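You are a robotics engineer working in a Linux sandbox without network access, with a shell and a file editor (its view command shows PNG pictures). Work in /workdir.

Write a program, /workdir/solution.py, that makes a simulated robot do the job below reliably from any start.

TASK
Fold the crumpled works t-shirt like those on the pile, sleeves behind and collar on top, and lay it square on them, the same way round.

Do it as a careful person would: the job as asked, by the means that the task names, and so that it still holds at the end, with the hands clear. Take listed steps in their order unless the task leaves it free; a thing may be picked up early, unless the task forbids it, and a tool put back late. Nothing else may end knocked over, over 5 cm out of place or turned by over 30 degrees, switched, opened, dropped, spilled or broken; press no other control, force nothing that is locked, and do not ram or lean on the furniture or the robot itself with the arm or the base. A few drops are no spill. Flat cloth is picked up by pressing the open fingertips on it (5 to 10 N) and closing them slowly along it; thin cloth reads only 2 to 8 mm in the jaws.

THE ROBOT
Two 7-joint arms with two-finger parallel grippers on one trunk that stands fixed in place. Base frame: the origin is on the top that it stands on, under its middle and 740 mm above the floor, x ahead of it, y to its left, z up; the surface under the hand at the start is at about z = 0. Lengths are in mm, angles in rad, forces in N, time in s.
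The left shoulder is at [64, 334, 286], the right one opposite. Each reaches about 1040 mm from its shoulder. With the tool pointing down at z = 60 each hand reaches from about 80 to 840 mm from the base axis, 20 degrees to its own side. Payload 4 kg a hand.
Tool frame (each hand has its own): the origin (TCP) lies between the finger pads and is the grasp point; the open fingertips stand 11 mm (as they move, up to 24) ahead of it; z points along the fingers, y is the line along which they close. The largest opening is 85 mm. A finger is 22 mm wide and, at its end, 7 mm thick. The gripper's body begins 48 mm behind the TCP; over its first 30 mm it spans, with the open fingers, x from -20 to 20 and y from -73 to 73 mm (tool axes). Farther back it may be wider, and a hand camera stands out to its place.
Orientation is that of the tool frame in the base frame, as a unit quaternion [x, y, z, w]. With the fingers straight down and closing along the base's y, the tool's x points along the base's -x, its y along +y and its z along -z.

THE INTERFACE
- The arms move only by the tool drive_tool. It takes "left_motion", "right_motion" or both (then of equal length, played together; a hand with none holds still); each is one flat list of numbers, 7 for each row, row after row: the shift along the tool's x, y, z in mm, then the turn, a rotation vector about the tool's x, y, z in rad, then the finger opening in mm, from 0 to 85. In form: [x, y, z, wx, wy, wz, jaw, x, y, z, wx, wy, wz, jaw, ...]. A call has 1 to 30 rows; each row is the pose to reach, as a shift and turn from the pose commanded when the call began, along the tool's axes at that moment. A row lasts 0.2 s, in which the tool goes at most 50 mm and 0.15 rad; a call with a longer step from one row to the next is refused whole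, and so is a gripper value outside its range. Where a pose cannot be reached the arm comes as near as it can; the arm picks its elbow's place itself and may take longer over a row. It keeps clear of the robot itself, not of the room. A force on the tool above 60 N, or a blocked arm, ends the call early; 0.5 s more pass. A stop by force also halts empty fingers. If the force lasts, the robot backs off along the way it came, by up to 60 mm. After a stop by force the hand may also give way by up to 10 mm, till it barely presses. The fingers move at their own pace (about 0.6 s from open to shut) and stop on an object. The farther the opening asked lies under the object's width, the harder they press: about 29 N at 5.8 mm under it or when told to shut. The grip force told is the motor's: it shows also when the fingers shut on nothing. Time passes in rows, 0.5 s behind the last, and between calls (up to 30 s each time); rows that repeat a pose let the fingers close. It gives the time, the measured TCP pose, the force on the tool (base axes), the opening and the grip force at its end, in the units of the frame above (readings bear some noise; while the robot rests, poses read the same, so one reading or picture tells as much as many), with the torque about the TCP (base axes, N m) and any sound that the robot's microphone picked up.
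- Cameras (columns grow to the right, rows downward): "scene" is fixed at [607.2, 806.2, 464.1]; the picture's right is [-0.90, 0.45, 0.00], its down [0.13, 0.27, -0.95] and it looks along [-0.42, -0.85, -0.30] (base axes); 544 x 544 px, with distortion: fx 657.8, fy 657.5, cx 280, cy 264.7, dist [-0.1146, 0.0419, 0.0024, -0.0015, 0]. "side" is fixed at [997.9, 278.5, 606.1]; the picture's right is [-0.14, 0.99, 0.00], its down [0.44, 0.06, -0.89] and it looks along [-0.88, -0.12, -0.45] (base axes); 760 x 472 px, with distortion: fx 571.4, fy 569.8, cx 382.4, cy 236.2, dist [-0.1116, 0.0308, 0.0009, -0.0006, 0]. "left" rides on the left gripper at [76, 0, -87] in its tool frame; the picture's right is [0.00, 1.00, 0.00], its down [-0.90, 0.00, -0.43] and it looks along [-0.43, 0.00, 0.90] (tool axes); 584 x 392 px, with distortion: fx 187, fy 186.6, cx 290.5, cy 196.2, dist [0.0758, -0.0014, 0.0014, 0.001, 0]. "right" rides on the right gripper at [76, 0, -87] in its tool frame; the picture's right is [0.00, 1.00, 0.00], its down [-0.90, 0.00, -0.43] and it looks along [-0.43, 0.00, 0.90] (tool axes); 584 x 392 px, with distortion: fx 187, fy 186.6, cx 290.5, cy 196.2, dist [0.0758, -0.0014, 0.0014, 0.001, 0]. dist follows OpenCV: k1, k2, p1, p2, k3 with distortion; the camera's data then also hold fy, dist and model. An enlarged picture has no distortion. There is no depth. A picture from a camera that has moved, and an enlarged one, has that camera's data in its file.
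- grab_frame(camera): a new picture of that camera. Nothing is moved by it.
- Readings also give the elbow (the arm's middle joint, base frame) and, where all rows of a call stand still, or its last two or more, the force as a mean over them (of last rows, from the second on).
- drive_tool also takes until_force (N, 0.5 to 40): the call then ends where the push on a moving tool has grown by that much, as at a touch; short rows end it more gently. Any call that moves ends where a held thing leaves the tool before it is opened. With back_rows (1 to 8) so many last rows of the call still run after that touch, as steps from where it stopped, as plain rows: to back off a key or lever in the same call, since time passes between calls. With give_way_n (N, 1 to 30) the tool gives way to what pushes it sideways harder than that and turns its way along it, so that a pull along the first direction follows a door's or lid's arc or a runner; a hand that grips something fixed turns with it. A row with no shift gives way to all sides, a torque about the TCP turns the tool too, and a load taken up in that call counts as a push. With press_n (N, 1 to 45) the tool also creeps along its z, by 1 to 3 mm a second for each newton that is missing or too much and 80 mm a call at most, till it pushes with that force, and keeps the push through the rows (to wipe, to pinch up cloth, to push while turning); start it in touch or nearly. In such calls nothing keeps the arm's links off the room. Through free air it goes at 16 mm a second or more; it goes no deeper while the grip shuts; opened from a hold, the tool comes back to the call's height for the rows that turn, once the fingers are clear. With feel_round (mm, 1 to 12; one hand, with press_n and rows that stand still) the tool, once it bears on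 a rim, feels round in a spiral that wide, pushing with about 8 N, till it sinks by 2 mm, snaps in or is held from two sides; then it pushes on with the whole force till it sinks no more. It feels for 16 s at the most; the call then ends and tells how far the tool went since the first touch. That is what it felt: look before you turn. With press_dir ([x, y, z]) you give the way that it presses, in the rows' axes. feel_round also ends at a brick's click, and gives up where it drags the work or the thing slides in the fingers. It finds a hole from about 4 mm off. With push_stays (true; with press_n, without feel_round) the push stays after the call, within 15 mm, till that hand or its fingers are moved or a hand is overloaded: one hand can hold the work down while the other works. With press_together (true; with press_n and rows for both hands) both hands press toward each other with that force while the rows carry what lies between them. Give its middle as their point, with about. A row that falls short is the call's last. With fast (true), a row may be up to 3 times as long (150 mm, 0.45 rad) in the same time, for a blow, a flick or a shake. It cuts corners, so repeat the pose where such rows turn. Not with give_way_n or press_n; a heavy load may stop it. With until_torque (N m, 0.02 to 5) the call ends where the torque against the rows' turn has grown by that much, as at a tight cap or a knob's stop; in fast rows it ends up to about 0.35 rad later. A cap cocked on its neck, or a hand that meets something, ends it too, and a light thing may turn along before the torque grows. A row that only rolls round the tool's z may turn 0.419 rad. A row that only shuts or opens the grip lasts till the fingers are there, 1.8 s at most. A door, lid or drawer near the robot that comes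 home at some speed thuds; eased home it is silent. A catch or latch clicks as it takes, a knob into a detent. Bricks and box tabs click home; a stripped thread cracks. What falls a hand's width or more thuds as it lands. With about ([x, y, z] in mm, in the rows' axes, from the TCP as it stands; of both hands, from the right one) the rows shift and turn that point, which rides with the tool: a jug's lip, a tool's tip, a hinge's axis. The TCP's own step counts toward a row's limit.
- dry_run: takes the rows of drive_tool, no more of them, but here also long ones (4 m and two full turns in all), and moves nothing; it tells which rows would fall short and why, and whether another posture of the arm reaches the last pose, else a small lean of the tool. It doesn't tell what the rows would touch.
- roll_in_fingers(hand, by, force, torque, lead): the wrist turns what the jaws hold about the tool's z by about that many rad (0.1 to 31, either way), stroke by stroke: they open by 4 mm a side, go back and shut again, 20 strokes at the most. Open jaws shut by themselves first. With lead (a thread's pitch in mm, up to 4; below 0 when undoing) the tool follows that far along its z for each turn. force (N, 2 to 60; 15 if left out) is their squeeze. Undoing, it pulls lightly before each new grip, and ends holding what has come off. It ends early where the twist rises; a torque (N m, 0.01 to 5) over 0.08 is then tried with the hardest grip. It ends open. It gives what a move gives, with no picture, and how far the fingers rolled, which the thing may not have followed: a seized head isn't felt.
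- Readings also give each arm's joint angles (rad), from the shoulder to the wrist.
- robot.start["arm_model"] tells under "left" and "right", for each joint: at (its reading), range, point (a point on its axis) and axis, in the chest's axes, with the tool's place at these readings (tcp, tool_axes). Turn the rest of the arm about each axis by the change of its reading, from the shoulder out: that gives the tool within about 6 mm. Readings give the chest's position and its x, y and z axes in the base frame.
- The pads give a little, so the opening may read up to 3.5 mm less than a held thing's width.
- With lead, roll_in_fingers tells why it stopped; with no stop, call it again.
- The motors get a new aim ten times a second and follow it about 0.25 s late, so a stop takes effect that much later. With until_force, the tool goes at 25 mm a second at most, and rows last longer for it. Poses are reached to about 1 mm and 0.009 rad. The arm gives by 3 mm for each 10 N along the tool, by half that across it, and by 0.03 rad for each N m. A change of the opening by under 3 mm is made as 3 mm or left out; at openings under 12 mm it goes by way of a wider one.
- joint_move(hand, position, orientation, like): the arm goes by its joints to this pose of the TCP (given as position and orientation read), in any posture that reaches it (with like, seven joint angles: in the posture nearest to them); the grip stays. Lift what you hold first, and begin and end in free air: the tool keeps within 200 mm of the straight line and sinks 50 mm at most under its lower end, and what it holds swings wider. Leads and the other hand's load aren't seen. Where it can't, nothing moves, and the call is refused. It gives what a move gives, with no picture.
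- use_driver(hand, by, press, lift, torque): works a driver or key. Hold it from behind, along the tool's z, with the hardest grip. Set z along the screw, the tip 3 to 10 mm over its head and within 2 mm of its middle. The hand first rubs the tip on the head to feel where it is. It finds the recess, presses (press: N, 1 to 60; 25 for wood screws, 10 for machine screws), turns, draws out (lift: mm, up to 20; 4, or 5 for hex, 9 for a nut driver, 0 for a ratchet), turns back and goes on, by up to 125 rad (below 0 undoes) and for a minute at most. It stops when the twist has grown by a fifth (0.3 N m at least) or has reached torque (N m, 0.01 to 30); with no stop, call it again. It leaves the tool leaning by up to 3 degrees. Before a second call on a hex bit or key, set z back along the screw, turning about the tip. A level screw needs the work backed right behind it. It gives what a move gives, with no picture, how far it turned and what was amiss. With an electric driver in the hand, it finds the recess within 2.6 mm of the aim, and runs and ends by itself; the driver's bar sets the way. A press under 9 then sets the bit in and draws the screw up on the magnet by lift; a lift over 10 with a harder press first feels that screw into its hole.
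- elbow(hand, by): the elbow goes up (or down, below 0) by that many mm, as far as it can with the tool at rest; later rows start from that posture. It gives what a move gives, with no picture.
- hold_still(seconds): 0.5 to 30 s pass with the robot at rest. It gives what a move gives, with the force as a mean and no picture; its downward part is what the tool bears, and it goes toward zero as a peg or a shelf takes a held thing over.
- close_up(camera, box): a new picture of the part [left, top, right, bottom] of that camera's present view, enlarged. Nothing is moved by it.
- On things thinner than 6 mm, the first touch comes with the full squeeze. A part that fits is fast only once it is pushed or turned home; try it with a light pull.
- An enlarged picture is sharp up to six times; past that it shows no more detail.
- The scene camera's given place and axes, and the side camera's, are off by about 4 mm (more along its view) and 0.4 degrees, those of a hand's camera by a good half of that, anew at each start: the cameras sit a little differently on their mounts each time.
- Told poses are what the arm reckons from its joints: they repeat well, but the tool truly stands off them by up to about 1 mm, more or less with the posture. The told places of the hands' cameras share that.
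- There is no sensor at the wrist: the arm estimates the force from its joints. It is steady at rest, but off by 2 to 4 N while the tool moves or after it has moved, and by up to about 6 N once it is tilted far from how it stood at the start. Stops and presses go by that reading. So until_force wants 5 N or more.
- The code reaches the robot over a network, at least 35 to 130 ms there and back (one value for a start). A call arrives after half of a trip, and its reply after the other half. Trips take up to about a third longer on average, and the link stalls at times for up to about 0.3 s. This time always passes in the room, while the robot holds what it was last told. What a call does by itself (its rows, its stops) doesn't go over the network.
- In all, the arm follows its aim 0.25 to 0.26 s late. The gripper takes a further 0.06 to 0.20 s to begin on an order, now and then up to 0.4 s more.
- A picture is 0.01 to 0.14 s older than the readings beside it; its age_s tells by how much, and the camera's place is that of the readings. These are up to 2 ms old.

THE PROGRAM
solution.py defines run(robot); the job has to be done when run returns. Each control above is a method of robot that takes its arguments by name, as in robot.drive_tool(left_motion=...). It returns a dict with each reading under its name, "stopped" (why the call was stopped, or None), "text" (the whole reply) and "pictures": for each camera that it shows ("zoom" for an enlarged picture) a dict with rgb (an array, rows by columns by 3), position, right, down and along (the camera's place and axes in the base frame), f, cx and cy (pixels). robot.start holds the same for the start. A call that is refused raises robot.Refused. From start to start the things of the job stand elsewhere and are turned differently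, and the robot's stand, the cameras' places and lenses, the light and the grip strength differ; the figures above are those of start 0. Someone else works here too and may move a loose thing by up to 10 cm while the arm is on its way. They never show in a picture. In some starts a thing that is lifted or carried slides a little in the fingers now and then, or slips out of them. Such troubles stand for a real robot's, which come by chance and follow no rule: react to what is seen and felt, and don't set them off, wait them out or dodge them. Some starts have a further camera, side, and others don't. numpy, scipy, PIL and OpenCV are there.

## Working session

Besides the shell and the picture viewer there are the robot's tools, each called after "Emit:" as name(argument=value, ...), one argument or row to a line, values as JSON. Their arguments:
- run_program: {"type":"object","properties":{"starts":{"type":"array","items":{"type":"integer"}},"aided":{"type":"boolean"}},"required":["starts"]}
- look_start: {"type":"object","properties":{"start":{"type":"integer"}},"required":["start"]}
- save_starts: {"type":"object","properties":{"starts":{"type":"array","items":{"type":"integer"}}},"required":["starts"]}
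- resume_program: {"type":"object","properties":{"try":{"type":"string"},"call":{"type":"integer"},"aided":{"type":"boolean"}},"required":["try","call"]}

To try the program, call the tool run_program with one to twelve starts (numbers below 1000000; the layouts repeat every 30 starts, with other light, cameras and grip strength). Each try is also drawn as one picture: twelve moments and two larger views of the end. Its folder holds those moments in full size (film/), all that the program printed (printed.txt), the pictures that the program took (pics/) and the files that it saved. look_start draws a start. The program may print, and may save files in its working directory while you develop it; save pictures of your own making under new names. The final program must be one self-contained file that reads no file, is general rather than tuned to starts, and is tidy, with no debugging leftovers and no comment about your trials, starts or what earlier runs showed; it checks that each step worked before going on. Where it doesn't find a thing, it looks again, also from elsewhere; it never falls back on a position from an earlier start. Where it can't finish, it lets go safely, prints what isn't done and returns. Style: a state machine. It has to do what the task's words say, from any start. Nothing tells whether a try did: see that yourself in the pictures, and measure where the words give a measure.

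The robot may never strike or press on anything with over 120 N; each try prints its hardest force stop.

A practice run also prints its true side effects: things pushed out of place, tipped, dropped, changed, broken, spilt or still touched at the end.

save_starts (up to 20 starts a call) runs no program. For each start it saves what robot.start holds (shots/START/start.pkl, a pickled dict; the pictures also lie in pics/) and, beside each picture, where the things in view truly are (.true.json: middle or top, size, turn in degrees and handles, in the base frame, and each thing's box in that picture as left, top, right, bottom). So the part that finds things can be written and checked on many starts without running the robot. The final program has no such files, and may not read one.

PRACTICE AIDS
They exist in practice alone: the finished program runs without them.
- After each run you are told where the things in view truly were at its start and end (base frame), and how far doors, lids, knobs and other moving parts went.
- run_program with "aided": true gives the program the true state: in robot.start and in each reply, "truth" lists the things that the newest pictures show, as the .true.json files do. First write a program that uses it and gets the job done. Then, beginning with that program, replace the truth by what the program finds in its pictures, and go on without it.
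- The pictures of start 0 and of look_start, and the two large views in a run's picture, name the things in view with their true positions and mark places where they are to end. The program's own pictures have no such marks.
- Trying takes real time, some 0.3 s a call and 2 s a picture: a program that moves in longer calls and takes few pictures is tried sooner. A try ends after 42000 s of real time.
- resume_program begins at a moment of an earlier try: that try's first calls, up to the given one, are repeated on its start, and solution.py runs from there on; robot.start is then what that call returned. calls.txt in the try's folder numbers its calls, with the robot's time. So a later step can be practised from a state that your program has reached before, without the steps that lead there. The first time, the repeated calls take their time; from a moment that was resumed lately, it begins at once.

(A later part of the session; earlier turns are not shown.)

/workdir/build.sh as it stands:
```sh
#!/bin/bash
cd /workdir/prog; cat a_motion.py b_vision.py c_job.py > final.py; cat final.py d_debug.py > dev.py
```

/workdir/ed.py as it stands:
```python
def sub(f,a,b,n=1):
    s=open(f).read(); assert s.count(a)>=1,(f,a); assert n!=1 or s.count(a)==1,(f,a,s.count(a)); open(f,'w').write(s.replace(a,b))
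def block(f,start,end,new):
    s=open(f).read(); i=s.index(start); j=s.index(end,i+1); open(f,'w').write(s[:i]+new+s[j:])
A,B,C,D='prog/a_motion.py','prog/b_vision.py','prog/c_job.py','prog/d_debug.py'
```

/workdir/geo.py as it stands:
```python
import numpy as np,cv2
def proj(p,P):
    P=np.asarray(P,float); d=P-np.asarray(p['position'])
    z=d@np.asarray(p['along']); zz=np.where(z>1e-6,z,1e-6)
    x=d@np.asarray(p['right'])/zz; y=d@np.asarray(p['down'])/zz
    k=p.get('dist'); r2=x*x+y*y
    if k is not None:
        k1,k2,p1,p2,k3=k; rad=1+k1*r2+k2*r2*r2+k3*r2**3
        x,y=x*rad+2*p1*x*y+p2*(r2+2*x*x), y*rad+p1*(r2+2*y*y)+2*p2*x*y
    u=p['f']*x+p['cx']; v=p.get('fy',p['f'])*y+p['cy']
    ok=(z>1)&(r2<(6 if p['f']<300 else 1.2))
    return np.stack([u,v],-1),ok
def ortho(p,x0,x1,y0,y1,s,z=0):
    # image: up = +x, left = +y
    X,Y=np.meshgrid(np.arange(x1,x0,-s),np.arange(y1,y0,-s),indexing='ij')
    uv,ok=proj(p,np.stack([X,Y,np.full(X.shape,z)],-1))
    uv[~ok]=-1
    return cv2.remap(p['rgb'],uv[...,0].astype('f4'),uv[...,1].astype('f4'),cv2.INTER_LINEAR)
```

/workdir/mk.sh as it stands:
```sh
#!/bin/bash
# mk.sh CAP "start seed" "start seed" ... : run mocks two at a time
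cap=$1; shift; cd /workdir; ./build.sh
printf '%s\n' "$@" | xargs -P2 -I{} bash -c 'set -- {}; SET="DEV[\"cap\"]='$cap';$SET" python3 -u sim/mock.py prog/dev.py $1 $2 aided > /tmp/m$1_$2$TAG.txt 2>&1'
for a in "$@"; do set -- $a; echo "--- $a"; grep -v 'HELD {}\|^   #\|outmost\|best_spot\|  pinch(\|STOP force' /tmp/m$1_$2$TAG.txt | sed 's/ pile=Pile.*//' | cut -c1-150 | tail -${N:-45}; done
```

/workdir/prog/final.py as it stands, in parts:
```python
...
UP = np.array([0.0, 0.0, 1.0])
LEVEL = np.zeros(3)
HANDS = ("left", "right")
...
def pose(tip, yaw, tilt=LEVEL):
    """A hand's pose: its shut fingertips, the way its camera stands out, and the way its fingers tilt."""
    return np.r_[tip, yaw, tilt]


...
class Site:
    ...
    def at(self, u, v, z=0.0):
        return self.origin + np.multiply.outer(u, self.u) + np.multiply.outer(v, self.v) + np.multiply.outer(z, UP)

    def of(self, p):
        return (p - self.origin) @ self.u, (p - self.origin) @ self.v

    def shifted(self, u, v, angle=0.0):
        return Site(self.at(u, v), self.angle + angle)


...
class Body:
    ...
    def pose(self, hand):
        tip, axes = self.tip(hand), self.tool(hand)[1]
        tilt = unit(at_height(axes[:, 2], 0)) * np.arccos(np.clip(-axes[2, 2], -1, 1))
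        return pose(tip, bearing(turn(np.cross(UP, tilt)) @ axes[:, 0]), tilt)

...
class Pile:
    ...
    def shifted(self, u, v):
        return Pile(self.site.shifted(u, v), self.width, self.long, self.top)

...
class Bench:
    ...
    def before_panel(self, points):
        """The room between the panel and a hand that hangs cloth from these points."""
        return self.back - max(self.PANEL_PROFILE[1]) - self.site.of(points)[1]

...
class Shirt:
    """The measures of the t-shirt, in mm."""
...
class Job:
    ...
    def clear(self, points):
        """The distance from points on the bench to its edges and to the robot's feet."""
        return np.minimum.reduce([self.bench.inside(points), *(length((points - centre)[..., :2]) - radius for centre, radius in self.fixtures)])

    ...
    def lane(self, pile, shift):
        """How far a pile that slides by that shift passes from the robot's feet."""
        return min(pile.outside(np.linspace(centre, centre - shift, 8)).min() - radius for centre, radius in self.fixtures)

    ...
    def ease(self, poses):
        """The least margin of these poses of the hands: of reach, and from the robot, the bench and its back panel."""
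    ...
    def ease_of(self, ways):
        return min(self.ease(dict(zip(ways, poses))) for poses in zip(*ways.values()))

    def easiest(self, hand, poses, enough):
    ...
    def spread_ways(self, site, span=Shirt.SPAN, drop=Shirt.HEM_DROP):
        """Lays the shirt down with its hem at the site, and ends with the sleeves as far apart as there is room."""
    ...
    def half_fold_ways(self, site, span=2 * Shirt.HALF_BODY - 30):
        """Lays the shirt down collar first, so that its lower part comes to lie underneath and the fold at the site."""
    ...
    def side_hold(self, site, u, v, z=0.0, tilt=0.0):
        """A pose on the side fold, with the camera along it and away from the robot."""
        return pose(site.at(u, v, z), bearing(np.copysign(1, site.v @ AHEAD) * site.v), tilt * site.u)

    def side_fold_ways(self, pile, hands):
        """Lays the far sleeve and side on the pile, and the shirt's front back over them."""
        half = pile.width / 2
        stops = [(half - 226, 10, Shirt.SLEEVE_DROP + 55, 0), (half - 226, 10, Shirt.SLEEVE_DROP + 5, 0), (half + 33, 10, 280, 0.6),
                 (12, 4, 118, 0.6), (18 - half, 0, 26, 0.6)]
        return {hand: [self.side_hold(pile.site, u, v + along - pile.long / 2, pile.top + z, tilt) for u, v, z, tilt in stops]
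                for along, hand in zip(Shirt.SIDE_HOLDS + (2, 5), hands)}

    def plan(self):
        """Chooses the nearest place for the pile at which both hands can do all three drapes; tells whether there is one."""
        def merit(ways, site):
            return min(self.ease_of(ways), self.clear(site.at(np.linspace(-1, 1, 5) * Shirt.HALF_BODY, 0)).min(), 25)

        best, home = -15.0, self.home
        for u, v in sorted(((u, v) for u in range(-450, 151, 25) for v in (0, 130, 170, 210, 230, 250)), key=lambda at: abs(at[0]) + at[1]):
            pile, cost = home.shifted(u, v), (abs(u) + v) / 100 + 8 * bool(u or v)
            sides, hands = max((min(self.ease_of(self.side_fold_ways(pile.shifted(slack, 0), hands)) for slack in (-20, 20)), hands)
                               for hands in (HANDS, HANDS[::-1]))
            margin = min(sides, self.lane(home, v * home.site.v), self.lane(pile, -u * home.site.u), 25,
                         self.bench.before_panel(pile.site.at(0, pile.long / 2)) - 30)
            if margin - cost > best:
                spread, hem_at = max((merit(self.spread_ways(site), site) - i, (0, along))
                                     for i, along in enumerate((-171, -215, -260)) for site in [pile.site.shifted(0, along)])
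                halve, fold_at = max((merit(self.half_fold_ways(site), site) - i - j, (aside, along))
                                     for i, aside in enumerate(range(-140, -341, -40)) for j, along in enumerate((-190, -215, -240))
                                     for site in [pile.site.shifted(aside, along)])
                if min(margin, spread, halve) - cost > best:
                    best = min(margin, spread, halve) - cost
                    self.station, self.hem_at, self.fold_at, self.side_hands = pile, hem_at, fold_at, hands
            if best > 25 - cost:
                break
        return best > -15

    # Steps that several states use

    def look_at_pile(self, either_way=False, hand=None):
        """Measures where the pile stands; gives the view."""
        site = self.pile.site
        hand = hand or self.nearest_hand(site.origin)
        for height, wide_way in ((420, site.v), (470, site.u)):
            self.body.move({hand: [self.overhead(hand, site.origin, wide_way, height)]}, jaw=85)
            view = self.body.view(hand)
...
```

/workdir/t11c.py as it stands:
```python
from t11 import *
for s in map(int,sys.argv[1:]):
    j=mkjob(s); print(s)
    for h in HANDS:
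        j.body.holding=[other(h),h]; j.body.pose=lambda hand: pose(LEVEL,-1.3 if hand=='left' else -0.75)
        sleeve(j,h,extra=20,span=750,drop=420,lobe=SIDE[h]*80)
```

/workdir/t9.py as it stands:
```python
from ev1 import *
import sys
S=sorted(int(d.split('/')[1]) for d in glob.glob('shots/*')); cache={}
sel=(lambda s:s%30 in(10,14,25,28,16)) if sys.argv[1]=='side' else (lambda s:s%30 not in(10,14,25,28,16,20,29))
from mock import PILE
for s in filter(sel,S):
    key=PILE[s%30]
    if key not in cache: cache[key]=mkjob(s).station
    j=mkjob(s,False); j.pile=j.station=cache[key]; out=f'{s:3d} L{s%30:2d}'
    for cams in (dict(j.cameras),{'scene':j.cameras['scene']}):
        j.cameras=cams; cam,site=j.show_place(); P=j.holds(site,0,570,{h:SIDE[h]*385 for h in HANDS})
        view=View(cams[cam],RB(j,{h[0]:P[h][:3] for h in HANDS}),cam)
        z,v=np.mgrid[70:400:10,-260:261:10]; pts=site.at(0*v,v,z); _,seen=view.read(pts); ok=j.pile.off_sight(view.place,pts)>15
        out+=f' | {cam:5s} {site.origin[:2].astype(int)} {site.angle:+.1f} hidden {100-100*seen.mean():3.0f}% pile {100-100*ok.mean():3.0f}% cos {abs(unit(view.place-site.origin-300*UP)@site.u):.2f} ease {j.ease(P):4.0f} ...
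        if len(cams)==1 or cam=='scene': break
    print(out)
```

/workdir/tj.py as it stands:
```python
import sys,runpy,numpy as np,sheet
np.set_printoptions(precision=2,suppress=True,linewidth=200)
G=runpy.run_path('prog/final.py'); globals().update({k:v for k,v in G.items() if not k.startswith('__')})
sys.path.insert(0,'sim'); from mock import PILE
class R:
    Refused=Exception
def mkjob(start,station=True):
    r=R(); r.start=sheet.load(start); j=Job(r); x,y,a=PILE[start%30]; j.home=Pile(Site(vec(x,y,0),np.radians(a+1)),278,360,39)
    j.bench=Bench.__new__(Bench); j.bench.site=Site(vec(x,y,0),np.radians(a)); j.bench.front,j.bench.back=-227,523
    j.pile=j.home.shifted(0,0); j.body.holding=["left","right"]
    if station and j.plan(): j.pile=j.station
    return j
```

```bash
cd /workdir; awk '/== fold_sides/{c++} c>=1' /tmp/m28_0.txt | head -32 | cut -c1-250; echo; awk '/== fold_sides/{c++} c>=1' runs/017_start74/log.txt | grep -v "pic \|TRUTH" | head -22 | cut -c1-250; grep -n "vs robot" -B12 sim/mock.py | head -50
```

```text
== fold_sides t=216.9 span=615.9 drop=520.0 at=-70.0 holding=[] pile=Pile([ 395.14 -422.96],271.1,288x370,39)
  HELD {}
   #110 drive 17  t=220.9 real=274 | l [427, 463, 330] w85.0 F[0, 0, -1] q[0.2, 0.2, 0.7, 1.5, -0.1, 1.5, 0.5] | r [302, -235, 440] w85.0 F[1, 0, 0] q[-0.3, -0.1, -0.5, 1.4, -0.1, 1.8, -0.2]
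   #111 joint 0 {'hand': 'left'} t=222.5 real=275 | l [427, 463, 330] w85.0 F[0, 0, 0] q[-0.3, 0.2, 0.0, 1.5, -0.0, 1.5, 0.4]
   #112 joint 0 {'hand': 'right'} t=224.1 real=275 | r [302, -235, 440] w85.0 F[-1, 0, 0] q[0.4, -0.1, -0.0, 1.5, -0.0, 1.8, -0.4]
   #113 pic right [[427.0, -63.0, 6.0], [443.0, -446.0, 51.0], [372.0, -516.0, 38.0], [347.0, 17.0, 21.0]] [469.0, -290.0, 46.0] 0 91.57758331298828 [396.0, -422.0, 29.0] -89
  find(View, Site([ 342.24 -283.94],271.1), surface) -> Site([ 310.47 -296.55],271.1)
  find_side_fold(View, Site([ 177.52 -287.07],271.1)) -> (-131.8, -20.0)
   #114 drive 15  t=228.1 real=276 | l [177, -154, 250] w85.0 F[-1, 0, 0] q[1.0, 0.6, -0.7, 1.3, 0.3, 1.4, -1.6] | r [395, -151, 250] w85.0 F[-1, -1, 0] q[0.4, 0.2, -0.1, 1.7, 0.0, 1.2, -0.5]
   #115 drive 6  t=229.9 real=278 | l [177, -156, 10] w50.0 F[-1, 1, 0] q[1.0, 0.9, -0.5, 1.6, 0.5, 0.8, -1.8] | r [395, -151, 10] w50.0 F[0, -1, 0] q[0.5, 0.6, -0.0, 2.1, 0.1, 0.4, -0.5]
   #116 drive 6 {'press_n': 7} t=231.7 real=282 | l [177, -156, -2] w50.0 F[0, 1, 2] q[1.0, 0.9, -0.5, 1.6, 0.6, 0.8, -1.8] | r [395, -151, -2] w50.0 F[0, 0, 2] q[0.5, 0.7, -0.0, 2.1, 0.1, 0.4, -0.5]
   #117 drive 3 {'press_n': 7} t=233.9 real=287 | l [177, -156, 2] w5.4 F[2, 0, 7] q[1.0, 0.9, -0.5, 1.6, 0.6, 0.8, -1.8] | r [395, -151, 2] w4.8 F[0, 0, 8] q[0.5, 0.6, -0.0, 2.1, 0.1, 0.4, -0.5]
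  pinch({left: [ 177.01 -155.26    0.      0.02    0.     -0.      0.  ], right: [ 394.97 -151.11    0.      0.02    0.     -0.      0.  ]}, 50) -> True
!! t=235.9 left vs robot -1
!! t=235.9 right vs robot -1
   #118 drive 18  t=238.1 real=293 | l [243, -344, 582] w5.4 F[1, -2, -1] q[1.1, 0.5, -0.7, 0.6, 0.5, 1.3, -1.5] | r [464, -340, 582] w4.8 F[0, 1, 0] q[0.1, 0.1, 0.1, 0.9, -0.0, 1.8, 0.1]
   #119 elbow 0 {'hand': 'left', 'by': 23.86701473794278} t=240.3 real=296 | l [243, -344, 582] w5.4 F[2, -2, -1] q[1.2, 0.5, -0.1, 0.6, 0.1, 1.3, -1.4] elbow [125.0, 153.0, 662.0] ideal [109. 149. 663.]
!! t=241.4 left vs robot -18
!! t=241.4 right vs robot -18
!! t=241.6 left vs robot -31
!! t=241.6 right vs robot -31
   #120 drive 28  t=246.6 real=305 | l [232, -301, 65] w5.4 F[0, 0, 0] q[1.0, 0.8, -0.3, 1.7, 0.0, 0.1, -1.2] | r [453, -297, 65] w4.8 F[0, -2, 0] q[0.6, 0.7, 0.1, 1.9, 0.6, 1.0, -0.9]
   #121 drive 1  t=247.7 real=308 | l [232, -301, 65] w28.0 F[0, 0, 0] q[1.0, 0.8, -0.3, 1.7, 0.0, 0.1, -1.2] | r [453, -296, 65] w28.0 F[0, 0, 0] q[0.6, 0.7, 0.1, 1.8, 0.6, 1.0, -0.9]
   #122 drive 3  t=248.9 real=310 | l [232, -272, 106] w28.0 F[0, 0, -1] q[0.9, 0.7, -0.4, 1.8, 0.0, 0.1, -1.2] | r [452, -268, 106] w28.0 F[1, 0, -1] q[0.6, 0.7, 0.1, 1.8, 0.5, 1.1, -0.9]
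== inspect t=248.9 span=615.9 drop=520.0 at=-70.0 holding=[] pile=Pile([ 395.14 -422.96],271.1,288x370,39)
  HELD {}
   #123 drive 20  t=253.6 real=314 | l [426, 463, 331] w85.0 F[0, 0, 0] q[-0.3, 0.2, 0.0, 1.5, -0.0, 1.5, 0.4] | r [395, -397, 440] w85.0 F[0, 0, -1] q[0.2, 0.1, 0.5, 1.3, -0.0, 1.8, -1.3]
   #124 pic right [[477.0, -377.0, 38.0], [476.0, -477.0, 38.0], [332.0, -422.0, 45.0], [403.0, -408.0, 44.0]] [528.0, -447.0, 38.0] 0 100.71612548828125 [396.0, -422.0, 29.0] -89
  find(View, Site([ 395.14 -422.96],271.1), 67.0) -> Site([ 372.45 -433.6 ],266.5)
  creases(<7458>) -> 0.031
  flaws(View) -> ()
== return_pile t=253.6 span=615.9 drop=520.0 at=-70.0 holding=[] pile=Pile([ 395.14 -422.96],271.1,288x370,39)

== fold_sides t=361.8 span=635.8 drop=480.0 at=-60.0 holding=[] pile=Pile([ 425.35 -414.84],273.7,279x358,39)
   #179 drive 17  t=366.6 real=13548 | l [427, 462, 330] w85.3 F[1, -1, 0] q[0.2, 0.2, 0.7, 1.5, -0.1, 1.5, 0.5] | r [298, -234, 440] w85.3 F[1, 0, -1] q[-0.2, -0.1, -0.5, 1.5, -0.1, 1.8, -0.2]
   #180 joint 0 {'hand': 'left'} t=369.9 real=13555 | l [427, 462, 330] w85.3 F[0, 0, 0] q[-0.3, 0.2, 0.0, 1.5, -0.0, 1.5, 0.4]
  find(View, Site([ 335.28 -280.37],273.7), surface) -> Site([ 329.46 -284.64],272.6)
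  find_side_fold(View, Site([ 176.81 -290.63],273.7)) -> (-135.4, -26.0)
   #182 drive 15  t=374.7 real=13569 | l [165, -155, 249] w85.3 F[0, 2, 1] q[1.0, 0.6, -0.6, 1.3, 0.3, 1.4, -1.7] | r [380, -140, 251] w85.3 F[1, -1, 0] q[0.0, 0.2, -0.6, 1.7, 0.1, 1.2, -0.6]
   #183 drive 7  t=377.5 real=13612 | l [163, -157, 11] w50.4 F[0, 1, 0] q[1.1, 0.8, -0.5, 1.6, 0.5, 0.8, -1.9] | r [382, -142, 10] w50.4 F[2, 0, 1] q[0.3, 0.7, -0.4, 2.1, 0.5, 0.5, -0.9]
   #184 drive 6 {'press_n': 7} t=379.4 real=13677 | l [163, -157, 1] w50.7 F[1, 1, 6] q[1.1, 0.9, -0.5, 1.7, 0.5, 0.8, -1.9] | r [382, -141, 2] w50.7 F[0, -2, 5] q[0.3, 0.7, -0.3, 2.1, 0.5, 0.5, -0.9]
   #185 drive 3 {'press_n': 7} t=382.7 real=13807 | l [164, -159, 5] w6.8 F[0, -1, 7] q[1.1, 0.9, -0.5, 1.6, 0.5, 0.8, -1.9] | r [383, -140, 5] w7.3 F[2, 2, 7] q[0.3, 0.7, -0.4, 2.1, 0.5, 0.5, -0.9]
  pinch({left: [ 164.08 -155.75    0.      0.06    0.     -0.      0.  ], right: [ 381.62 -141.67    0.      0.06    0.     -0.      0.  ]}, 50) -> True
   #186 drive 18  t=386.8 real=13960 | l [185, -188, 350] w6.0 F[3, 0, 1] q[1.4, 0.6, 0.2, 0.9, -0.1, 1.7, -1.3] | r [410, -188, 374] w7.3 F[-1, 0, -2] q[-0.0, 0.2, -0.5, 1.4, 0.1, 1.6, -0.4]
   #188 elbow 0 {'hand': 'right', 'by': 16.82419523941735} t=387.9 real=13994 | r [411, -188, 374] w7.3 F[-1, 0, -3] q[-0.0, 0.2, -0.5, 1.4, 0.1, 1.6, -0.4] elbow [137.0, -339.9, 700.1] ideal [ 120. -306.  702.]
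   #189 drive 10  t=390.5 real=14093 | l [275, -337, 584] w5.2 F[-1, 1, -2] q[1.3, 0.5, 0.2, 0.6, -0.2, 1.3, -1.3] | r [495, -323, 584] w7.3 F[0, -1, -3] q[-0.3, 0.2, -0.4, 0.7, 0.1, 1.9, -0.0]
   #191 drive 28  t=397.1 real=14348 | l [263, -305, 65] w5.2 F[0, 0, 0] q[1.0, 0.8, -0.2, 1.7, -0.4, 0.1, -0.8] | r [486, -289, 65] w6.8 F[2, -2, -2] q[0.3, 0.8, -0.3, 1.7, 0.8, 1.2, -1.1]
   #193 drive 1  t=398.5 real=14401 | l [263, -305, 65] w28.1 F[-1, 0, 0] q[1.0, 0.8, -0.2, 1.7, -0.4, 0.1, -0.8] | r [486, -289, 65] w28.1 F[2, -2, -2] q[0.3, 0.8, -0.3, 1.7, 0.8, 1.2, -1.1]
   #194 drive 3  t=399.9 real=14437 | l [262, -277, 106] w28.1 F[-2, 0, -1] q[1.0, 0.7, -0.2, 1.8, -0.4, 0.2, -0.8] | r [484, -261, 106] w28.1 F[2, -1, -3] q[0.3, 0.7, -0.4, 1.7, 0.8, 1.3, -1.0]
== inspect t=399.9 span=635.8 drop=480.0 at=-60.0 holding=[] pile=Pile([ 425.35 -414.84],273.7,279x358,39)
   #195 drive 20  t=404.8 real=14448 | l [427, 464, 331] w85.3 F[2, -1, 0] q[0.1, 0.2, 0.5, 1.5, -0.1, 1.5, 0.5] | r [424, -391, 440] w85.3 F[2, 0, -2] q[-0.2, 0.2, -0.0, 1.2, 0.0, 1.8, -1.3]
  find(View, Site([ 425.35 -414.84],273.7), 66.7) -> Site([ 429.38 -420.82],270.3)
  creases(<7449>) -> 0.196
  flaws(View) -> (the folded shirt is creased)
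== return_pile t=404.8 span=635.8 drop=480.0 at=-60.0 holding=[] pile=Pile([ 425.35 -414.84],273.7,279x358,39)
81-                ids,L,js=s.held[h]; k=max(j/js,.3); L=L*[1,k,1]; L[:,2]-=(1-k)*np.maximum(min(js/2,25)-abs(L[:,1])/k,0)*.7*(L[:,2]>8)
82-                w=p+L@R.T; w[:,2]=np.maximum(w[:,2],np.minimum(c.x[ids,2],s.support(p)+1.3)); c.v[ids,:3]=(w-c.x[ids,:3])*100
83-            tips=[p+R@A([x,y*(j/2+3),tipoff(j)]) for x in(-11,11) for y in(-1,1)]; lo=min(tips,key=lambda t:t[2]); sup=s.support(lo)
84-            if lo[2]<28:
85-              for tp in tips:
86-                U=A([np.cos(s.pa),np.sin(s.pa),0]); V=np.cross(Z,U); q=tp-s.pile; du,dv=139-abs(q@U),179-abs(q@V)
87-                if min(du,dv)>0: s.pile-=U*np.sign(q@U)*du if du<dv else V*np.sign(q@V)*dv; sup=0
88-            s.pen[h]=max(0,sup+2-lo[2]); s.F[h]=s.F[h]*.8+.2*(Z*s.pen[h]*3.3+(c.force[s.held[h][0]].sum(0)*[4,4,1] if s.held[h] and hasattr(c,'force') else 0))
89-        a,b,r=s.caps(); vel=(a+b)*50-s.prev if s.prev is not None else 0*a; s.prev=(a+b)*50
90-        if round(s.t*100)%10==0:
91-            for k,h in((4,'left'),(13,'right')):
92-                i=np.arange(k+1,k+9); o=np.r_[0:4,(13 if k==4 else 4):(22 if k==4 else 13)]; D=segd(a[i,None],b[i,None],a[o],b[o])-r[i,None]-r[o]
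93:                s.note(h+' vs robot',D.min()); s.note(h+' vs own base',(segd(a[i[2:]],b[i[2:]],a[k],b[k])-r[i[2:]]-r[k]).min())
```

```bash
cd /workdir; cat > t16.py <<'E'
from tj import *
import itertools
for s,u,v in ((14,-200,245),(10,-225,245),(10,-175,245),(10,-275,245)):
    j=mkjob(s,False); pile=j.home.shifted(u,v); hands=HANDS
    def path(tl,tr):
        W=j.side_fold_ways(pile,hands); site=pile.site.shifted(-140,-215)
        for h,a,t in zip(hands,Shirt.SIDE_HOLDS,(tl,tr)):
            p=j.side_hold(site,-135,-22+a); W[h]=[p,p+pose(300*UP,0)]+[w+pose(LEVEL,0,t*pile.site.v) for w in W[h]]
        return [min(j.ease({h:W[h][k]+(W[h][k+1]-W[h][k])*f for h in hands}) for f in (0.25,.5,.75,1)) for k in range(6)]
    print(s,u,v,np.round(path(0,0)))
    R=sorted(((min(p),tl,tr,np.round(p)) for tl in (-.3,-.15,0,.15) for tr in (0,.15,.3,.45) for p in [path(tl,tr)]),key=lambda r:-r[0])
    for r in R[:3]: print('    ',r[1:])
E
python3 t16.py
```

```text
14 -200 245 [ 16. -17.  38.   0.  14.  44.]
     (0.15, 0.15, array([ 16., -15.,  25.,   3.,  -5.,  27.]))
     (0.15, 0.3, array([ 16., -17.,  29.,  16.,  12.,  33.]))
     (0, 0, array([ 16., -17.,  38.,   0.,  14.,  44.]))
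10 -225 245 [44. 28. 52. -6.  3. 64.]
     (-0.15, 0, array([44., 22., 60.,  0., -4., 55.]))
     (0, 0, array([44., 28., 52., -6.,  3., 64.]))
     (-0.3, 0, array([44., 15., 53., 10., -6., 23.]))
10 -175 245 [38.  6. 44.  3. -3. 38.]
     (0, 0.15, array([38.,  3., 44., 13., 14., 46.]))
     (-0.15, 0, array([38.,  0., 52., 20., 13., 55.]))
     (0, 0, array([38.,  6., 44.,  3., -3., 38.]))
10 -275 245 [ 35.  36.  63. -26.  14.  77.]
     (-0.3, 0, array([ 35.,  25.,  49., -16., -16.,  23.]))
     (-0.15, 0, array([ 35.,  31.,  59., -21.,  -2.,  56.]))
     (0, 0, array([ 35.,  36.,  63., -26.,  14.,  77.]))
```

```bash
cd /workdir; python3 - <<'E'
from ed import *
sub(C,'''        return min(self.ease(dict(zip(ways, poses))) for poses in zip(*ways.values()))
''','''        """The least margin at the stops of these ways and halfway between them."""
        fine = [way + [(first + second) / 2 for first, second in zip(way, way[1:])] for way in ways.values()]
        return min(self.ease(dict(zip(ways, poses))) for poses in zip(*fine))
''')
block(C,'''        best, home = -15.0, self.home''','''    # Steps that several states use''','''        def lift(site):
            ways = self.side_fold_ways(pile, hands)
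            return {hand: [self.side_hold(site, -pile.width / 2, along - 20, 300), ways[hand][0]] for along, hand in zip(Shirt.SIDE_HOLDS, hands)}

        best, home = -30.0, self.home
        for u, v in sorted(((u, v) for u in range(-450, 151, 25) for v in (0, 130, 170, 210, 250)), key=lambda at: abs(at[0]) + at[1]):
            pile, cost = home.shifted(u, v), (abs(u) + v) / 100 + 8 * bool(u or v)
            sides, hands = max((min(self.ease_of(self.side_fold_ways(pile.shifted(slack, 0), hands)) for slack in (-20, 20)), hands)
                               for hands in (HANDS, HANDS[::-1]))
            margin = min(sides, self.lane(home, v * home.site.v), self.lane(pile, -u * home.site.u), 25,
                         3 * (self.bench.before_panel(pile.site.at(0, pile.long / 2)) - 22))
            if margin - cost > best:
                spread, hem_at = max((merit(self.spread_ways(site), site) - i, (0, along))
                                     for i, along in enumerate((-171, -215, -260)) for site in [pile.site.shifted(0, along)])
                halve, fold_at = max((min(merit(self.half_fold_ways(site), site), self.ease_of(lift(site))) - i - j, (aside, along))
                                     for i, aside in enumerate(range(-140, -341, -40)) for j, along in enumerate((-190, -215, -240))
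                                     for site in [pile.site.shifted(aside, along)])
                if min(margin, spread, halve) - cost > best:
                    best = min(margin, spread, halve) - cost
                    self.station, self.hem_at, self.fold_at, self.side_hands = pile, hem_at, fold_at, hands
            if best > 25 - cost:
                break
        return best > -30

''')
E
./build.sh; cat > t17.py <<'E'
from tj import *
import time
for s in map(int,sys.argv[1:]):
    t=time.time(); j=mkjob(s); 
    if j.station is None: print(s,'none %.1fs'%(time.time()-t)); continue
    site=j.pile.site
    print(s,'station',np.round(j.home.site.of(j.station.site.origin)), j.hem_at, j.fold_at, j.side_hands,'plan %.1fs'%(time.time()-t),'spread %.0f half %.0f sides %.0f'%(j.ease_of(j.spread_ways(site.shifted(*j.hem_at))), j.ease_of(j.half_fold_ways(site.shifted(*j.fold_at))), j.ease_of(j.side_fold_ways(j.pile,j.side_hands))))
E
python3 t17.py 7 0 1 2 10 14 16 20 29; python3 -c "
from tj import *
print(sorted(set(PILE[s] for s in range(30))), PILE[20],PILE[29])"
```

```text
7 station [0. 0.] (0, -171) (-180, -190) ('right', 'left') plan 0.4s spread 26 half 41 sides 73
0 station [-125.   -0.] (0, -171) (-140, -190) ('right', 'left') plan 1.4s spread 26 half 34 sides 72
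1 station [-225.   -0.] (0, -171) (-140, -190) ('right', 'left') plan 2.2s spread 28 half 34 sides 73
2 station [-75.  -0.] (0, -171) (-140, -190) ('right', 'left') plan 1.3s spread 26 half 33 sides 72
10 station [-200.  250.] (0, -260) (-260, -215) ('left', 'right') plan 10.1s spread 45 half 29 sides 2
14 station [-375.  250.] (0, -260) (-140, -215) ('right', 'left') plan 8.2s spread 48 half 30 sides 51
16 station [ 25. 170.] (0, -171) (-140, -190) ('right', 'left') plan 2.7s spread 34 half 26 sides 64
20 none 8.9s
29 none 4.8s
[(-356, 530, 135), (123, 626, 90), (127, -576, -90), (177, -626, -90), (426, -459, -45), (459, 285, 45), (494, 249, 45), (530, 356, 45), (565, 320, 45), (565, 391, 45), (600, 426, 45), (671, 497, 45)] (-356, 530, 135) (123, 626, 90)
```

```bash
cd /workdir; python3 t6.py 10 14; python3 t12.py 14 | cut -c1-170 | grep -v " 520 "; python3 t11c.py 14 | cut -c1-150; python3 t9.py side | grep -v L16 | cut -c1-170; cat > t18.py <<'E'
from tj import *
for s in (14,10):
  j=mkjob(s,False)
  for v in (230,250,270):
    print(s,v,[(u,round(j.ease_of(j.side_fold_ways(j.home.shifted(u,v),('right','left'))))) for u in range(-325,-600,-25)])
E
python3 t18.py
```

```text
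10 [-200.  250.]
   out [-25. 250.] right 0.0 0 [100, 100, 50, 61, 56, 60, 100] lean [0, 0, 0, 0, -2, -2, 0] lane 47
   out [-175.   -0.] right 0.0 0 [100, 100, 50, 50, 50, 50, 100] lean [0, 0, 0, 0, 0, 0, 0] lane 83
   back [200. -20.] right 0.4 0 [96, 96, 49, 49, 49, 49, 96] lean [23, 23, 23, 23, 23, 23, 23] lane 73
   back [   0. -230.] right -0.2 3.1 [56, 32, 27, 51, 51, 51, 96] lean [-11, -11, -11, -11, -11, -11, -11] lane 58
14 [-375.  250.]
   out [-25. 250.] right 0.0 0 [100, 100, 50, 50, 50, 50, 100] lean [0, 0, 0, 0, 0, 0, 0] lane 102
   out [-350.   -0.] right 0.0 0 [100, 100, 50, 50, 50, 50, 100] lean [0, 0, 0, 0, 0, 0, 0] lane 132
   back [375. -37.] right 0.4 0 [100, 100, 49, 49, 49, 49, 100] lean [23, 23, 23, 23, 23, 23, 23] lane 110
   back [  -0. -213.] right -0.12 3.1 [51, 29, 26, 51, 51, 51, 100] lean [-7, -7, -7, -7, -7, -7, -7] lane 109
14 station [-375.  250.] (0, -260) (-140, -215) ('right', 'left') plan 5.7s
   spread 48 half 30 sides 51
    left 760 [410.  90.] 1.5 [198. 251. 293. 184. 183. 287.] [(100, 100, 59), (100, 100, 59), (100, 100, 59)]
    right 760 [370. 170.] -1.4 [279. 150. 174. 144. 171. 143.] [(100, 100, 59), (100, 100, 59), (100, 100, 59)]
14
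  hem left spot [410. 220.] ang 0.0 merit 159 [230. 205. 162. 530.] ease [100, 100, 100, 100] v {'left': [288, 143, 73, 58], 'right': [288, 143, 73, 7
  hem right spot [390. 120.] ang 0.0 merit 179 [228. 200. 252. 510.] ease [100, 100, 100, 100] v {'left': [268, 123, 53, 53], 'right': [268, 123, 53, 
 10 L10 | scene [480 100] -0.2 hidden   0% pile   0% cos 0.77 ease   75 room  140
 14 L14 | scene [570 180] -0.0 hidden   0% pile   0% cos 0.85 ease   91 room  100
 25 L25 | scene [430 140] -0.2 hidden   4% pile   0% cos 0.68 ease  100 room  240
 28 L28 | side  [370 210] +0.1 hidden   9% pile   0% cos 0.65 ease  100 room  282 | scene [ 199 -330] +0.1 hidden   8% pile   0% cos 0.56 ease  100 room   42
 40 L10 | scene [480 100] -0.2 hidden   5% pile   0% cos 0.77 ease   75 room  140
 44 L14 | scene [400 150] -0.1 hidden   0% pile   0% cos 0.72 ease  100 room  258
 55 L25 | scene [390 160] -0.1 hidden   1% pile   0% cos 0.70 ease  100 room  268
 58 L28 | side  [430 180] -0.0 hidden   0% pile   0% cos 0.71 ease  100 room  240 | scene [460 170] +0.4 hidden   0% pile   0% cos 0.61 ease   74 room  210
 70 L10 | scene [440 120] -0.2 hidden   4% pile   0% cos 0.70 ease   94 room  180
 74 L14 | scene [410 210] -0.0 hidden   2% pile   0% cos 0.74 ease  100 room  260
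 85 L25 | scene [450 130] -0.2 hidden   3% pile   0% cos 0.72 ease  100 room  220
 88 L28 | scene [420 230] -0.0 hidden   7% pile   0% cos 0.71 ease  100 room  250
100 L10 | scene [480  30] -0.2 hidden   9% pile   0% cos 0.85 ease   75 room  140
104 L14 | scene [ 270 -310] +0.2 hidden   0% pile   2% cos 0.60 ease  100 room  -29
115 L25 | scene [440 150] -0.1 hidden   0% pile   0% cos 0.76 ease  100 room  230
118 L28 | scene [390 200] -0.0 hidden   1% pile   0% cos 0.73 ease  100 room  280
130 L10 | scene [400 180] -0.1 hidden   7% pile   0% cos 0.68 ease  100 room  220
134 L14 | scene [490  80] +0.3 hidden   0% pile   0% cos 0.66 ease   75 room  180
14 230 [(-325, -142), (-350, -59), (-375, 53), (-400, 69), (-425, 72), (-450, 70), (-475, 68), (-500, 62), (-525, 49), (-550, 37), (-575, 27)]
14 250 [(-325, -30), (-350, 51), (-375, 51), (-400, 52), (-425, 52), (-450, 52), (-475, 53), (-500, 53), (-525, 54), (-550, 45), (-575, 36)]
14 270 [(-325, 35), (-350, 32), (-375, 31), (-400, 32), (-425, 32), (-450, 32), (-475, 33), (-500, 33), (-525, 34), (-550, 34), (-575, 35)]
10 230 [(-325, -184), (-350, -59), (-375, 64), (-400, 65), (-425, 62), (-450, 46), (-475, 30), (-500, 15), (-525, 2), (-550, -9), (-575, -18)]
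10 250 [(-325, -94), (-350, 27), (-375, 51), (-400, 52), (-425, 52), (-450, 52), (-475, 38), (-500, 24), (-525, 12), (-550, 2), (-575, -6)]
10 270 [(-325, 1), (-350, 31), (-375, 31), (-400, 32), (-425, 32), (-450, 32), (-475, 33), (-500, 33), (-525, 22), (-550, 13), (-575, 5)]
```

```bash
cd /workdir; cat > t15.py <<'E'
from tj import *
j=mkjob(int(sys.argv[1]),False); self=j; home=j.home; hands=('right','left')
for v in (170,190,210,230,250):
  for u in range(-475,-350,25):
    pile=home.shifted(u,v)
    sides=min(self.ease_of(self.side_fold_ways(pile.shifted(slack, 0), hands)) for slack in (-20, 20))
    if sides<0: continue
    def merit(ways, site): return min(self.ease_of(ways), self.clear(site.at(np.linspace(-1, 1, 5) * Shirt.HALF_BODY, 0)).min(), 99)
    def lift(site):
            ways = self.side_fold_ways(pile, hands)
            return {hand: [self.side_hold(site, -pile.width / 2, along - 20, 300), ways[hand][0]] for along, hand in zip(Shirt.SIDE_HOLDS, hands)}
    sp=[round(merit(self.spread_ways(site), site)) for i, along in enumerate((-171, -215, -260)) for site in [pile.site.shifted(0, along)]]
    hv=[(round(self.ease_of(self.half_fold_ways(site))),round(self.clear(site.at(np.linspace(-1, 1, 5) * Shirt.HALF_BODY, 0)).min()),round(self.ease_of(lift(site)))) for along in (-170,-190, -215) for site in [pile.site.shifted(-140, along)]]
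    print(u,v,'sides',round(sides),'lane %.0f %.0f'%(self.lane(home, v * home.site.v), self.lane(pile, -u * home.site.u)),'spread',sp,'half',hv)
E
python3 t15.py 14; echo; python3 t15.py 10
```

```text
-475 170 sides 48 lane 109 52 spread [-511, -638, -679] half [(66, 72, 35), (77, 52, 41), (53, 27, 48)]
-450 170 sides 53 lane 109 52 spread [-360, -472, -523] half [(66, 76, 44), (59, 56, 49), (36, 32, 56)]
-475 190 sides 53 lane 109 72 spread [-427, -589, -667] half [(46, 92, 30), (66, 72, 35), (72, 47, 42)]
-450 190 sides 68 lane 109 72 spread [-290, -431, -513] half [(46, 95, 39), (66, 76, 44), (55, 51, 51)]
-425 190 sides 0 lane 109 72 spread [-158, -280, -344] half [(46, 88, 46), (66, 69, 51), (41, 46, 58)]
-475 210 sides 58 lane 109 92 spread [-344, -525, -650] half [(26, 112, 25), (46, 92, 30), (71, 67, 37)]
-450 210 sides 71 lane 109 92 spread [-220, -379, -477] half [(26, 115, 33), (46, 95, 39), (71, 71, 45)]
-425 210 sides 70 lane 109 92 spread [-93, -225, -328] half [(26, 107, 41), (46, 88, 46), (61, 65, 53)]
-475 230 sides 64 lane 109 112 spread [-249, -451, -597] half [(6, 131, 20), (26, 112, 25), (51, 87, 32)]
-450 230 sides 68 lane 109 112 spread [-135, -310, -449] half [(6, 134, 28), (26, 115, 33), (51, 90, 40)]
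-425 230 sides 70 lane 109 112 spread [-17, -165, -285] half [(6, 127, 36), (26, 107, 41), (51, 84, 47)]
-400 230 sides 63 lane 109 112 spread [-18, -32, -132] half [(5, 123, 43), (25, 103, 48), (50, 78, 54)]
-475 250 sides 53 lane 109 132 spread [-155, -355, -535] half [(-11, 151, 16), (6, 131, 20), (31, 107, 26)]
-450 250 sides 52 lane 109 132 spread [-40, -228, -398] half [(-12, 153, 24), (6, 134, 28), (31, 110, 35)]
-425 250 sides 52 lane 109 132 spread [-37, -100, -238] half [(-12, 146, 31), (6, 127, 36), (31, 103, 42)]
-400 250 sides 51 lane 109 132 spread [-38, 6, -95] half [(-12, 143, 38), (5, 123, 43), (30, 98, 49)]
-375 250 sides 51 lane 109 132 spread [-38, 6, 48] half [(-13, 142, 45), (5, 122, 49), (30, 97, 56)]

-450 170 sides 14 lane 58 3 spread [-805, -855, -788] half [(60, 23, 39), (21, 3, 45), (-33, -22, 52)]
-425 170 sides 9 lane 58 3 spread [-654, -689, -637] half [(51, 23, 49), (36, 3, 54), (-24, -22, 62)]
-475 190 sides 4 lane 58 23 spread [-904, -1012, -990] half [(46, 47, 23), (41, 28, 28), (-2, 4, 35)]
-450 190 sides 22 lane 58 23 spread [-755, -850, -838] half [(46, 42, 33), (60, 23, 39), (10, -2, 46)]
-425 190 sides 27 lane 58 23 spread [-601, -680, -665] half [(46, 43, 43), (51, 23, 49), (28, -2, 56)]
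-475 210 sides 11 lane 58 43 spread [-811, -978, -1022] half [(26, 63, 18), (46, 47, 23), (33, 23, 29)]
-450 210 sides 27 lane 58 43 spread [-682, -818, -853] half [(26, 62, 28), (46, 42, 33), (50, 18, 40)]
-425 210 sides 45 lane 58 43 spread [-539, -658, -686] half [(26, 62, 37), (46, 43, 43), (47, 18, 50)]
-400 210 sides 38 lane 58 43 spread [-402, -496, -526] half [(25, 66, 46), (45, 47, 51), (28, 23, 59)]
-475 230 sides 18 lane 58 63 spread [-720, -915, -1020] half [(6, 80, 13), (26, 63, 18), (51, 42, 24)]
-450 230 sides 34 lane 58 63 spread [-598, -774, -852] half [(6, 82, 23), (26, 62, 28), (51, 37, 35)]
-425 230 sides 50 lane 58 63 spread [-470, -611, -685] half [(6, 82, 32), (26, 62, 37), (51, 38, 44)]
-400 230 sides 64 lane 58 63 spread [-339, -464, -525] half [(5, 86, 41), (25, 66, 46), (46, 42, 53)]
-475 250 sides 27 lane 58 83 spread [-608, -838, -987] half [(-11, 97, 9), (6, 80, 13), (31, 59, 19)]
-450 250 sides 40 lane 58 83 spread [-513, -705, -832] half [(-12, 102, 18), (6, 82, 23), (31, 57, 29)]
-425 250 sides 52 lane 58 83 spread [-397, -556, -663] half [(-12, 102, 27), (6, 82, 32), (31, 57, 39)]
-400 250 sides 51 lane 58 83 spread [-266, -408, -506] half [(-12, 106, 35), (5, 86, 41), (30, 62, 47)]
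-375 250 sides 51 lane 58 83 spread [-123, -264, -342] half [(-13, 99, 43), (5, 80, 48), (30, 57, 55)]
```

```bash
cd /workdir; SET="Job.REFOLD_UNTIL=0" N=80 timeout 575 ./mk.sh 400 "14 0" "16 1" 2>&1 | grep "^==\|!!\|Set back\|Error\|Trace\|---\|flaws\|bench\|ORACLE" | cut -c1-160
```

```text
(no output)
```

```bash
cd /workdir; pgrep -f mock.py; for f in /tmp/m14_0.txt /tmp/m16_1.txt; do grep "^==\|!!\|Set back\|Error\|Trace\|---\|flaws\|bench\|ORACLE" $f | sed 's/ span=.*holding/ holding/; s/pile=.*//' | cut -c1-160; echo; done
```

```text
== survey t=0.0 holding=[] 
== pick_up t=39.6 holding=[] 
== place_pile t=51.4 holding=['left'] 
== take_lowest t=91.5 holding=['left'] 
== examine t=119.7 holding=['left', 'right'] 
  ORACLE near [[348. 571. 516. 146.] [364.  37. 526. 504.]] drop [207. -29. 442.  70.] vision drop_one_hold truth drop_one_hold span=541 drop=None at=None
== drop_one_hold t=128.0 holding=['left', 'right'] 
== take_lowest t=130.8 holding=['right'] 
== examine t=156.0 holding=['right', 'left'] 
  ORACLE near [[513. 717. 569.  92.] [357.  37. 527. 751.]] drop [238. -37. 417.  69.] vision take_sleeve truth take_sleeve span=690 drop=410.0 at=-20.0
== take_sleeve t=163.7 holding=['right', 'left'] 
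== examine t=182.1 holding=['left', 'right'] 
  ORACLE near [[508. 714. 570.  91.] [367.  47. 504. 733.]] drop [260. -35. 412.  67.] vision take_sleeve truth take_sleeve span=674 drop=405.0 at=-35.0
== take_sleeve t=191.4 holding=['left', 'right'] 
== examine t=208.3 holding=['left', 'right'] 
  ORACLE near [[468. 645. 626.  82.] [770. 538.  30. 677.]] drop [464. 502. -13.  31.] vision drop_one_hold truth spread span=588 drop=405.0 at=-35.0
== drop_one_hold t=217.1 holding=['left', 'right'] 
== take_lowest t=221.0 holding=['left'] 
== examine t=247.4 holding=['left', 'right'] 
  ORACLE near [[469. 620. 596.  86.] [737. 472.  18. 682.]] drop [462. 441.  16.  25.] vision drop_one_hold truth spread span=587 drop=405.0 at=-35.0
== drop_one_hold t=256.4 holding=['left', 'right'] 
== take_lowest t=259.5 holding=['right'] 
== examine t=289.7 holding=['right', 'left'] 
  ORACLE near [[ 26. 359. 755. 511.] [762. 556.  26. 689.]] drop [ 23. 241. -29. 451.] vision take_sleeve truth take_sleeve span=743 drop=450.0 at=120.0
== take_sleeve t=298.3 holding=['right', 'left'] 
== examine t=315.1 holding=['right', 'left'] 
  ORACLE near [[539. 747. 702.  24.] [732. 457.  22. 713.]] drop [506. 441. -15. -18.] vision spread truth spread span=696 drop=495.0 at=120.0
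== spread t=323.9 holding=['right', 'left'] 
== fold_across t=340.3 holding=[] 
== fold_sides t=361.5 holding=[] 
== inspect t=389.7 holding=[] 

== survey t=0.0 holding=[] 
== pick_up t=32.0 holding=[] 
Set back: no cloth shows where the shirt should lie
== recover t=40.0 holding=[] 
== pick_up t=42.1 holding=[] 
== place_pile t=55.6 holding=['left'] 
== take_lowest t=87.4 holding=['left'] 
== examine t=112.5 holding=['left', 'right'] 
  ORACLE near [[201. 371. 611. 236.] [591. 506.  24. 684.]] drop [197. 317.  -2. 228.] vision drop_one_hold truth drop_one_hold span=573 drop=None at=None
== drop_one_hold t=119.6 holding=['left', 'right'] 
== take_lowest t=123.6 holding=['right'] 
== examine t=155.2 holding=['right', 'left'] 
  ORACLE near [[470. 686. 742.  27.] [785. 532.  22. 747.]] drop [461. 477.  -9.   3.] vision spread truth spread span=708 drop=460.0 at=None
== spread t=162.5 holding=['right', 'left'] 
== fold_across t=176.0 holding=[] 
== fold_sides t=194.9 holding=[] 
== inspect t=222.8 holding=[] 
  flaws(View) -> (the shirt's front does not show on the pile)
== return_pile t=226.6 holding=[] 
Set back: the pile does not show where it was
== retry_return t=265.1 holding=[] 
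Set back: the pile does not show where it was
== finish t=272.4 holding=[] 
bench -223.0 521.0 home Pile([ 425.97 -459.88],316.0,288x369,39) station Pile([ 562.01 -354.91],316.0,288x369,39) (0, -171) (-140, -190) ('right', 'left')
```

```bash
cd /workdir; pkill -f mock.py; ./build.sh; cp prog/dev.py solution.py; rm -rf prog_018; cp -r prog prog_018; grep -n "^DEV" solution.py
```

```text
1337:DEV = dict(cap=190, real=12500, spy=True, stop=(), oracle=False, force=False)
```

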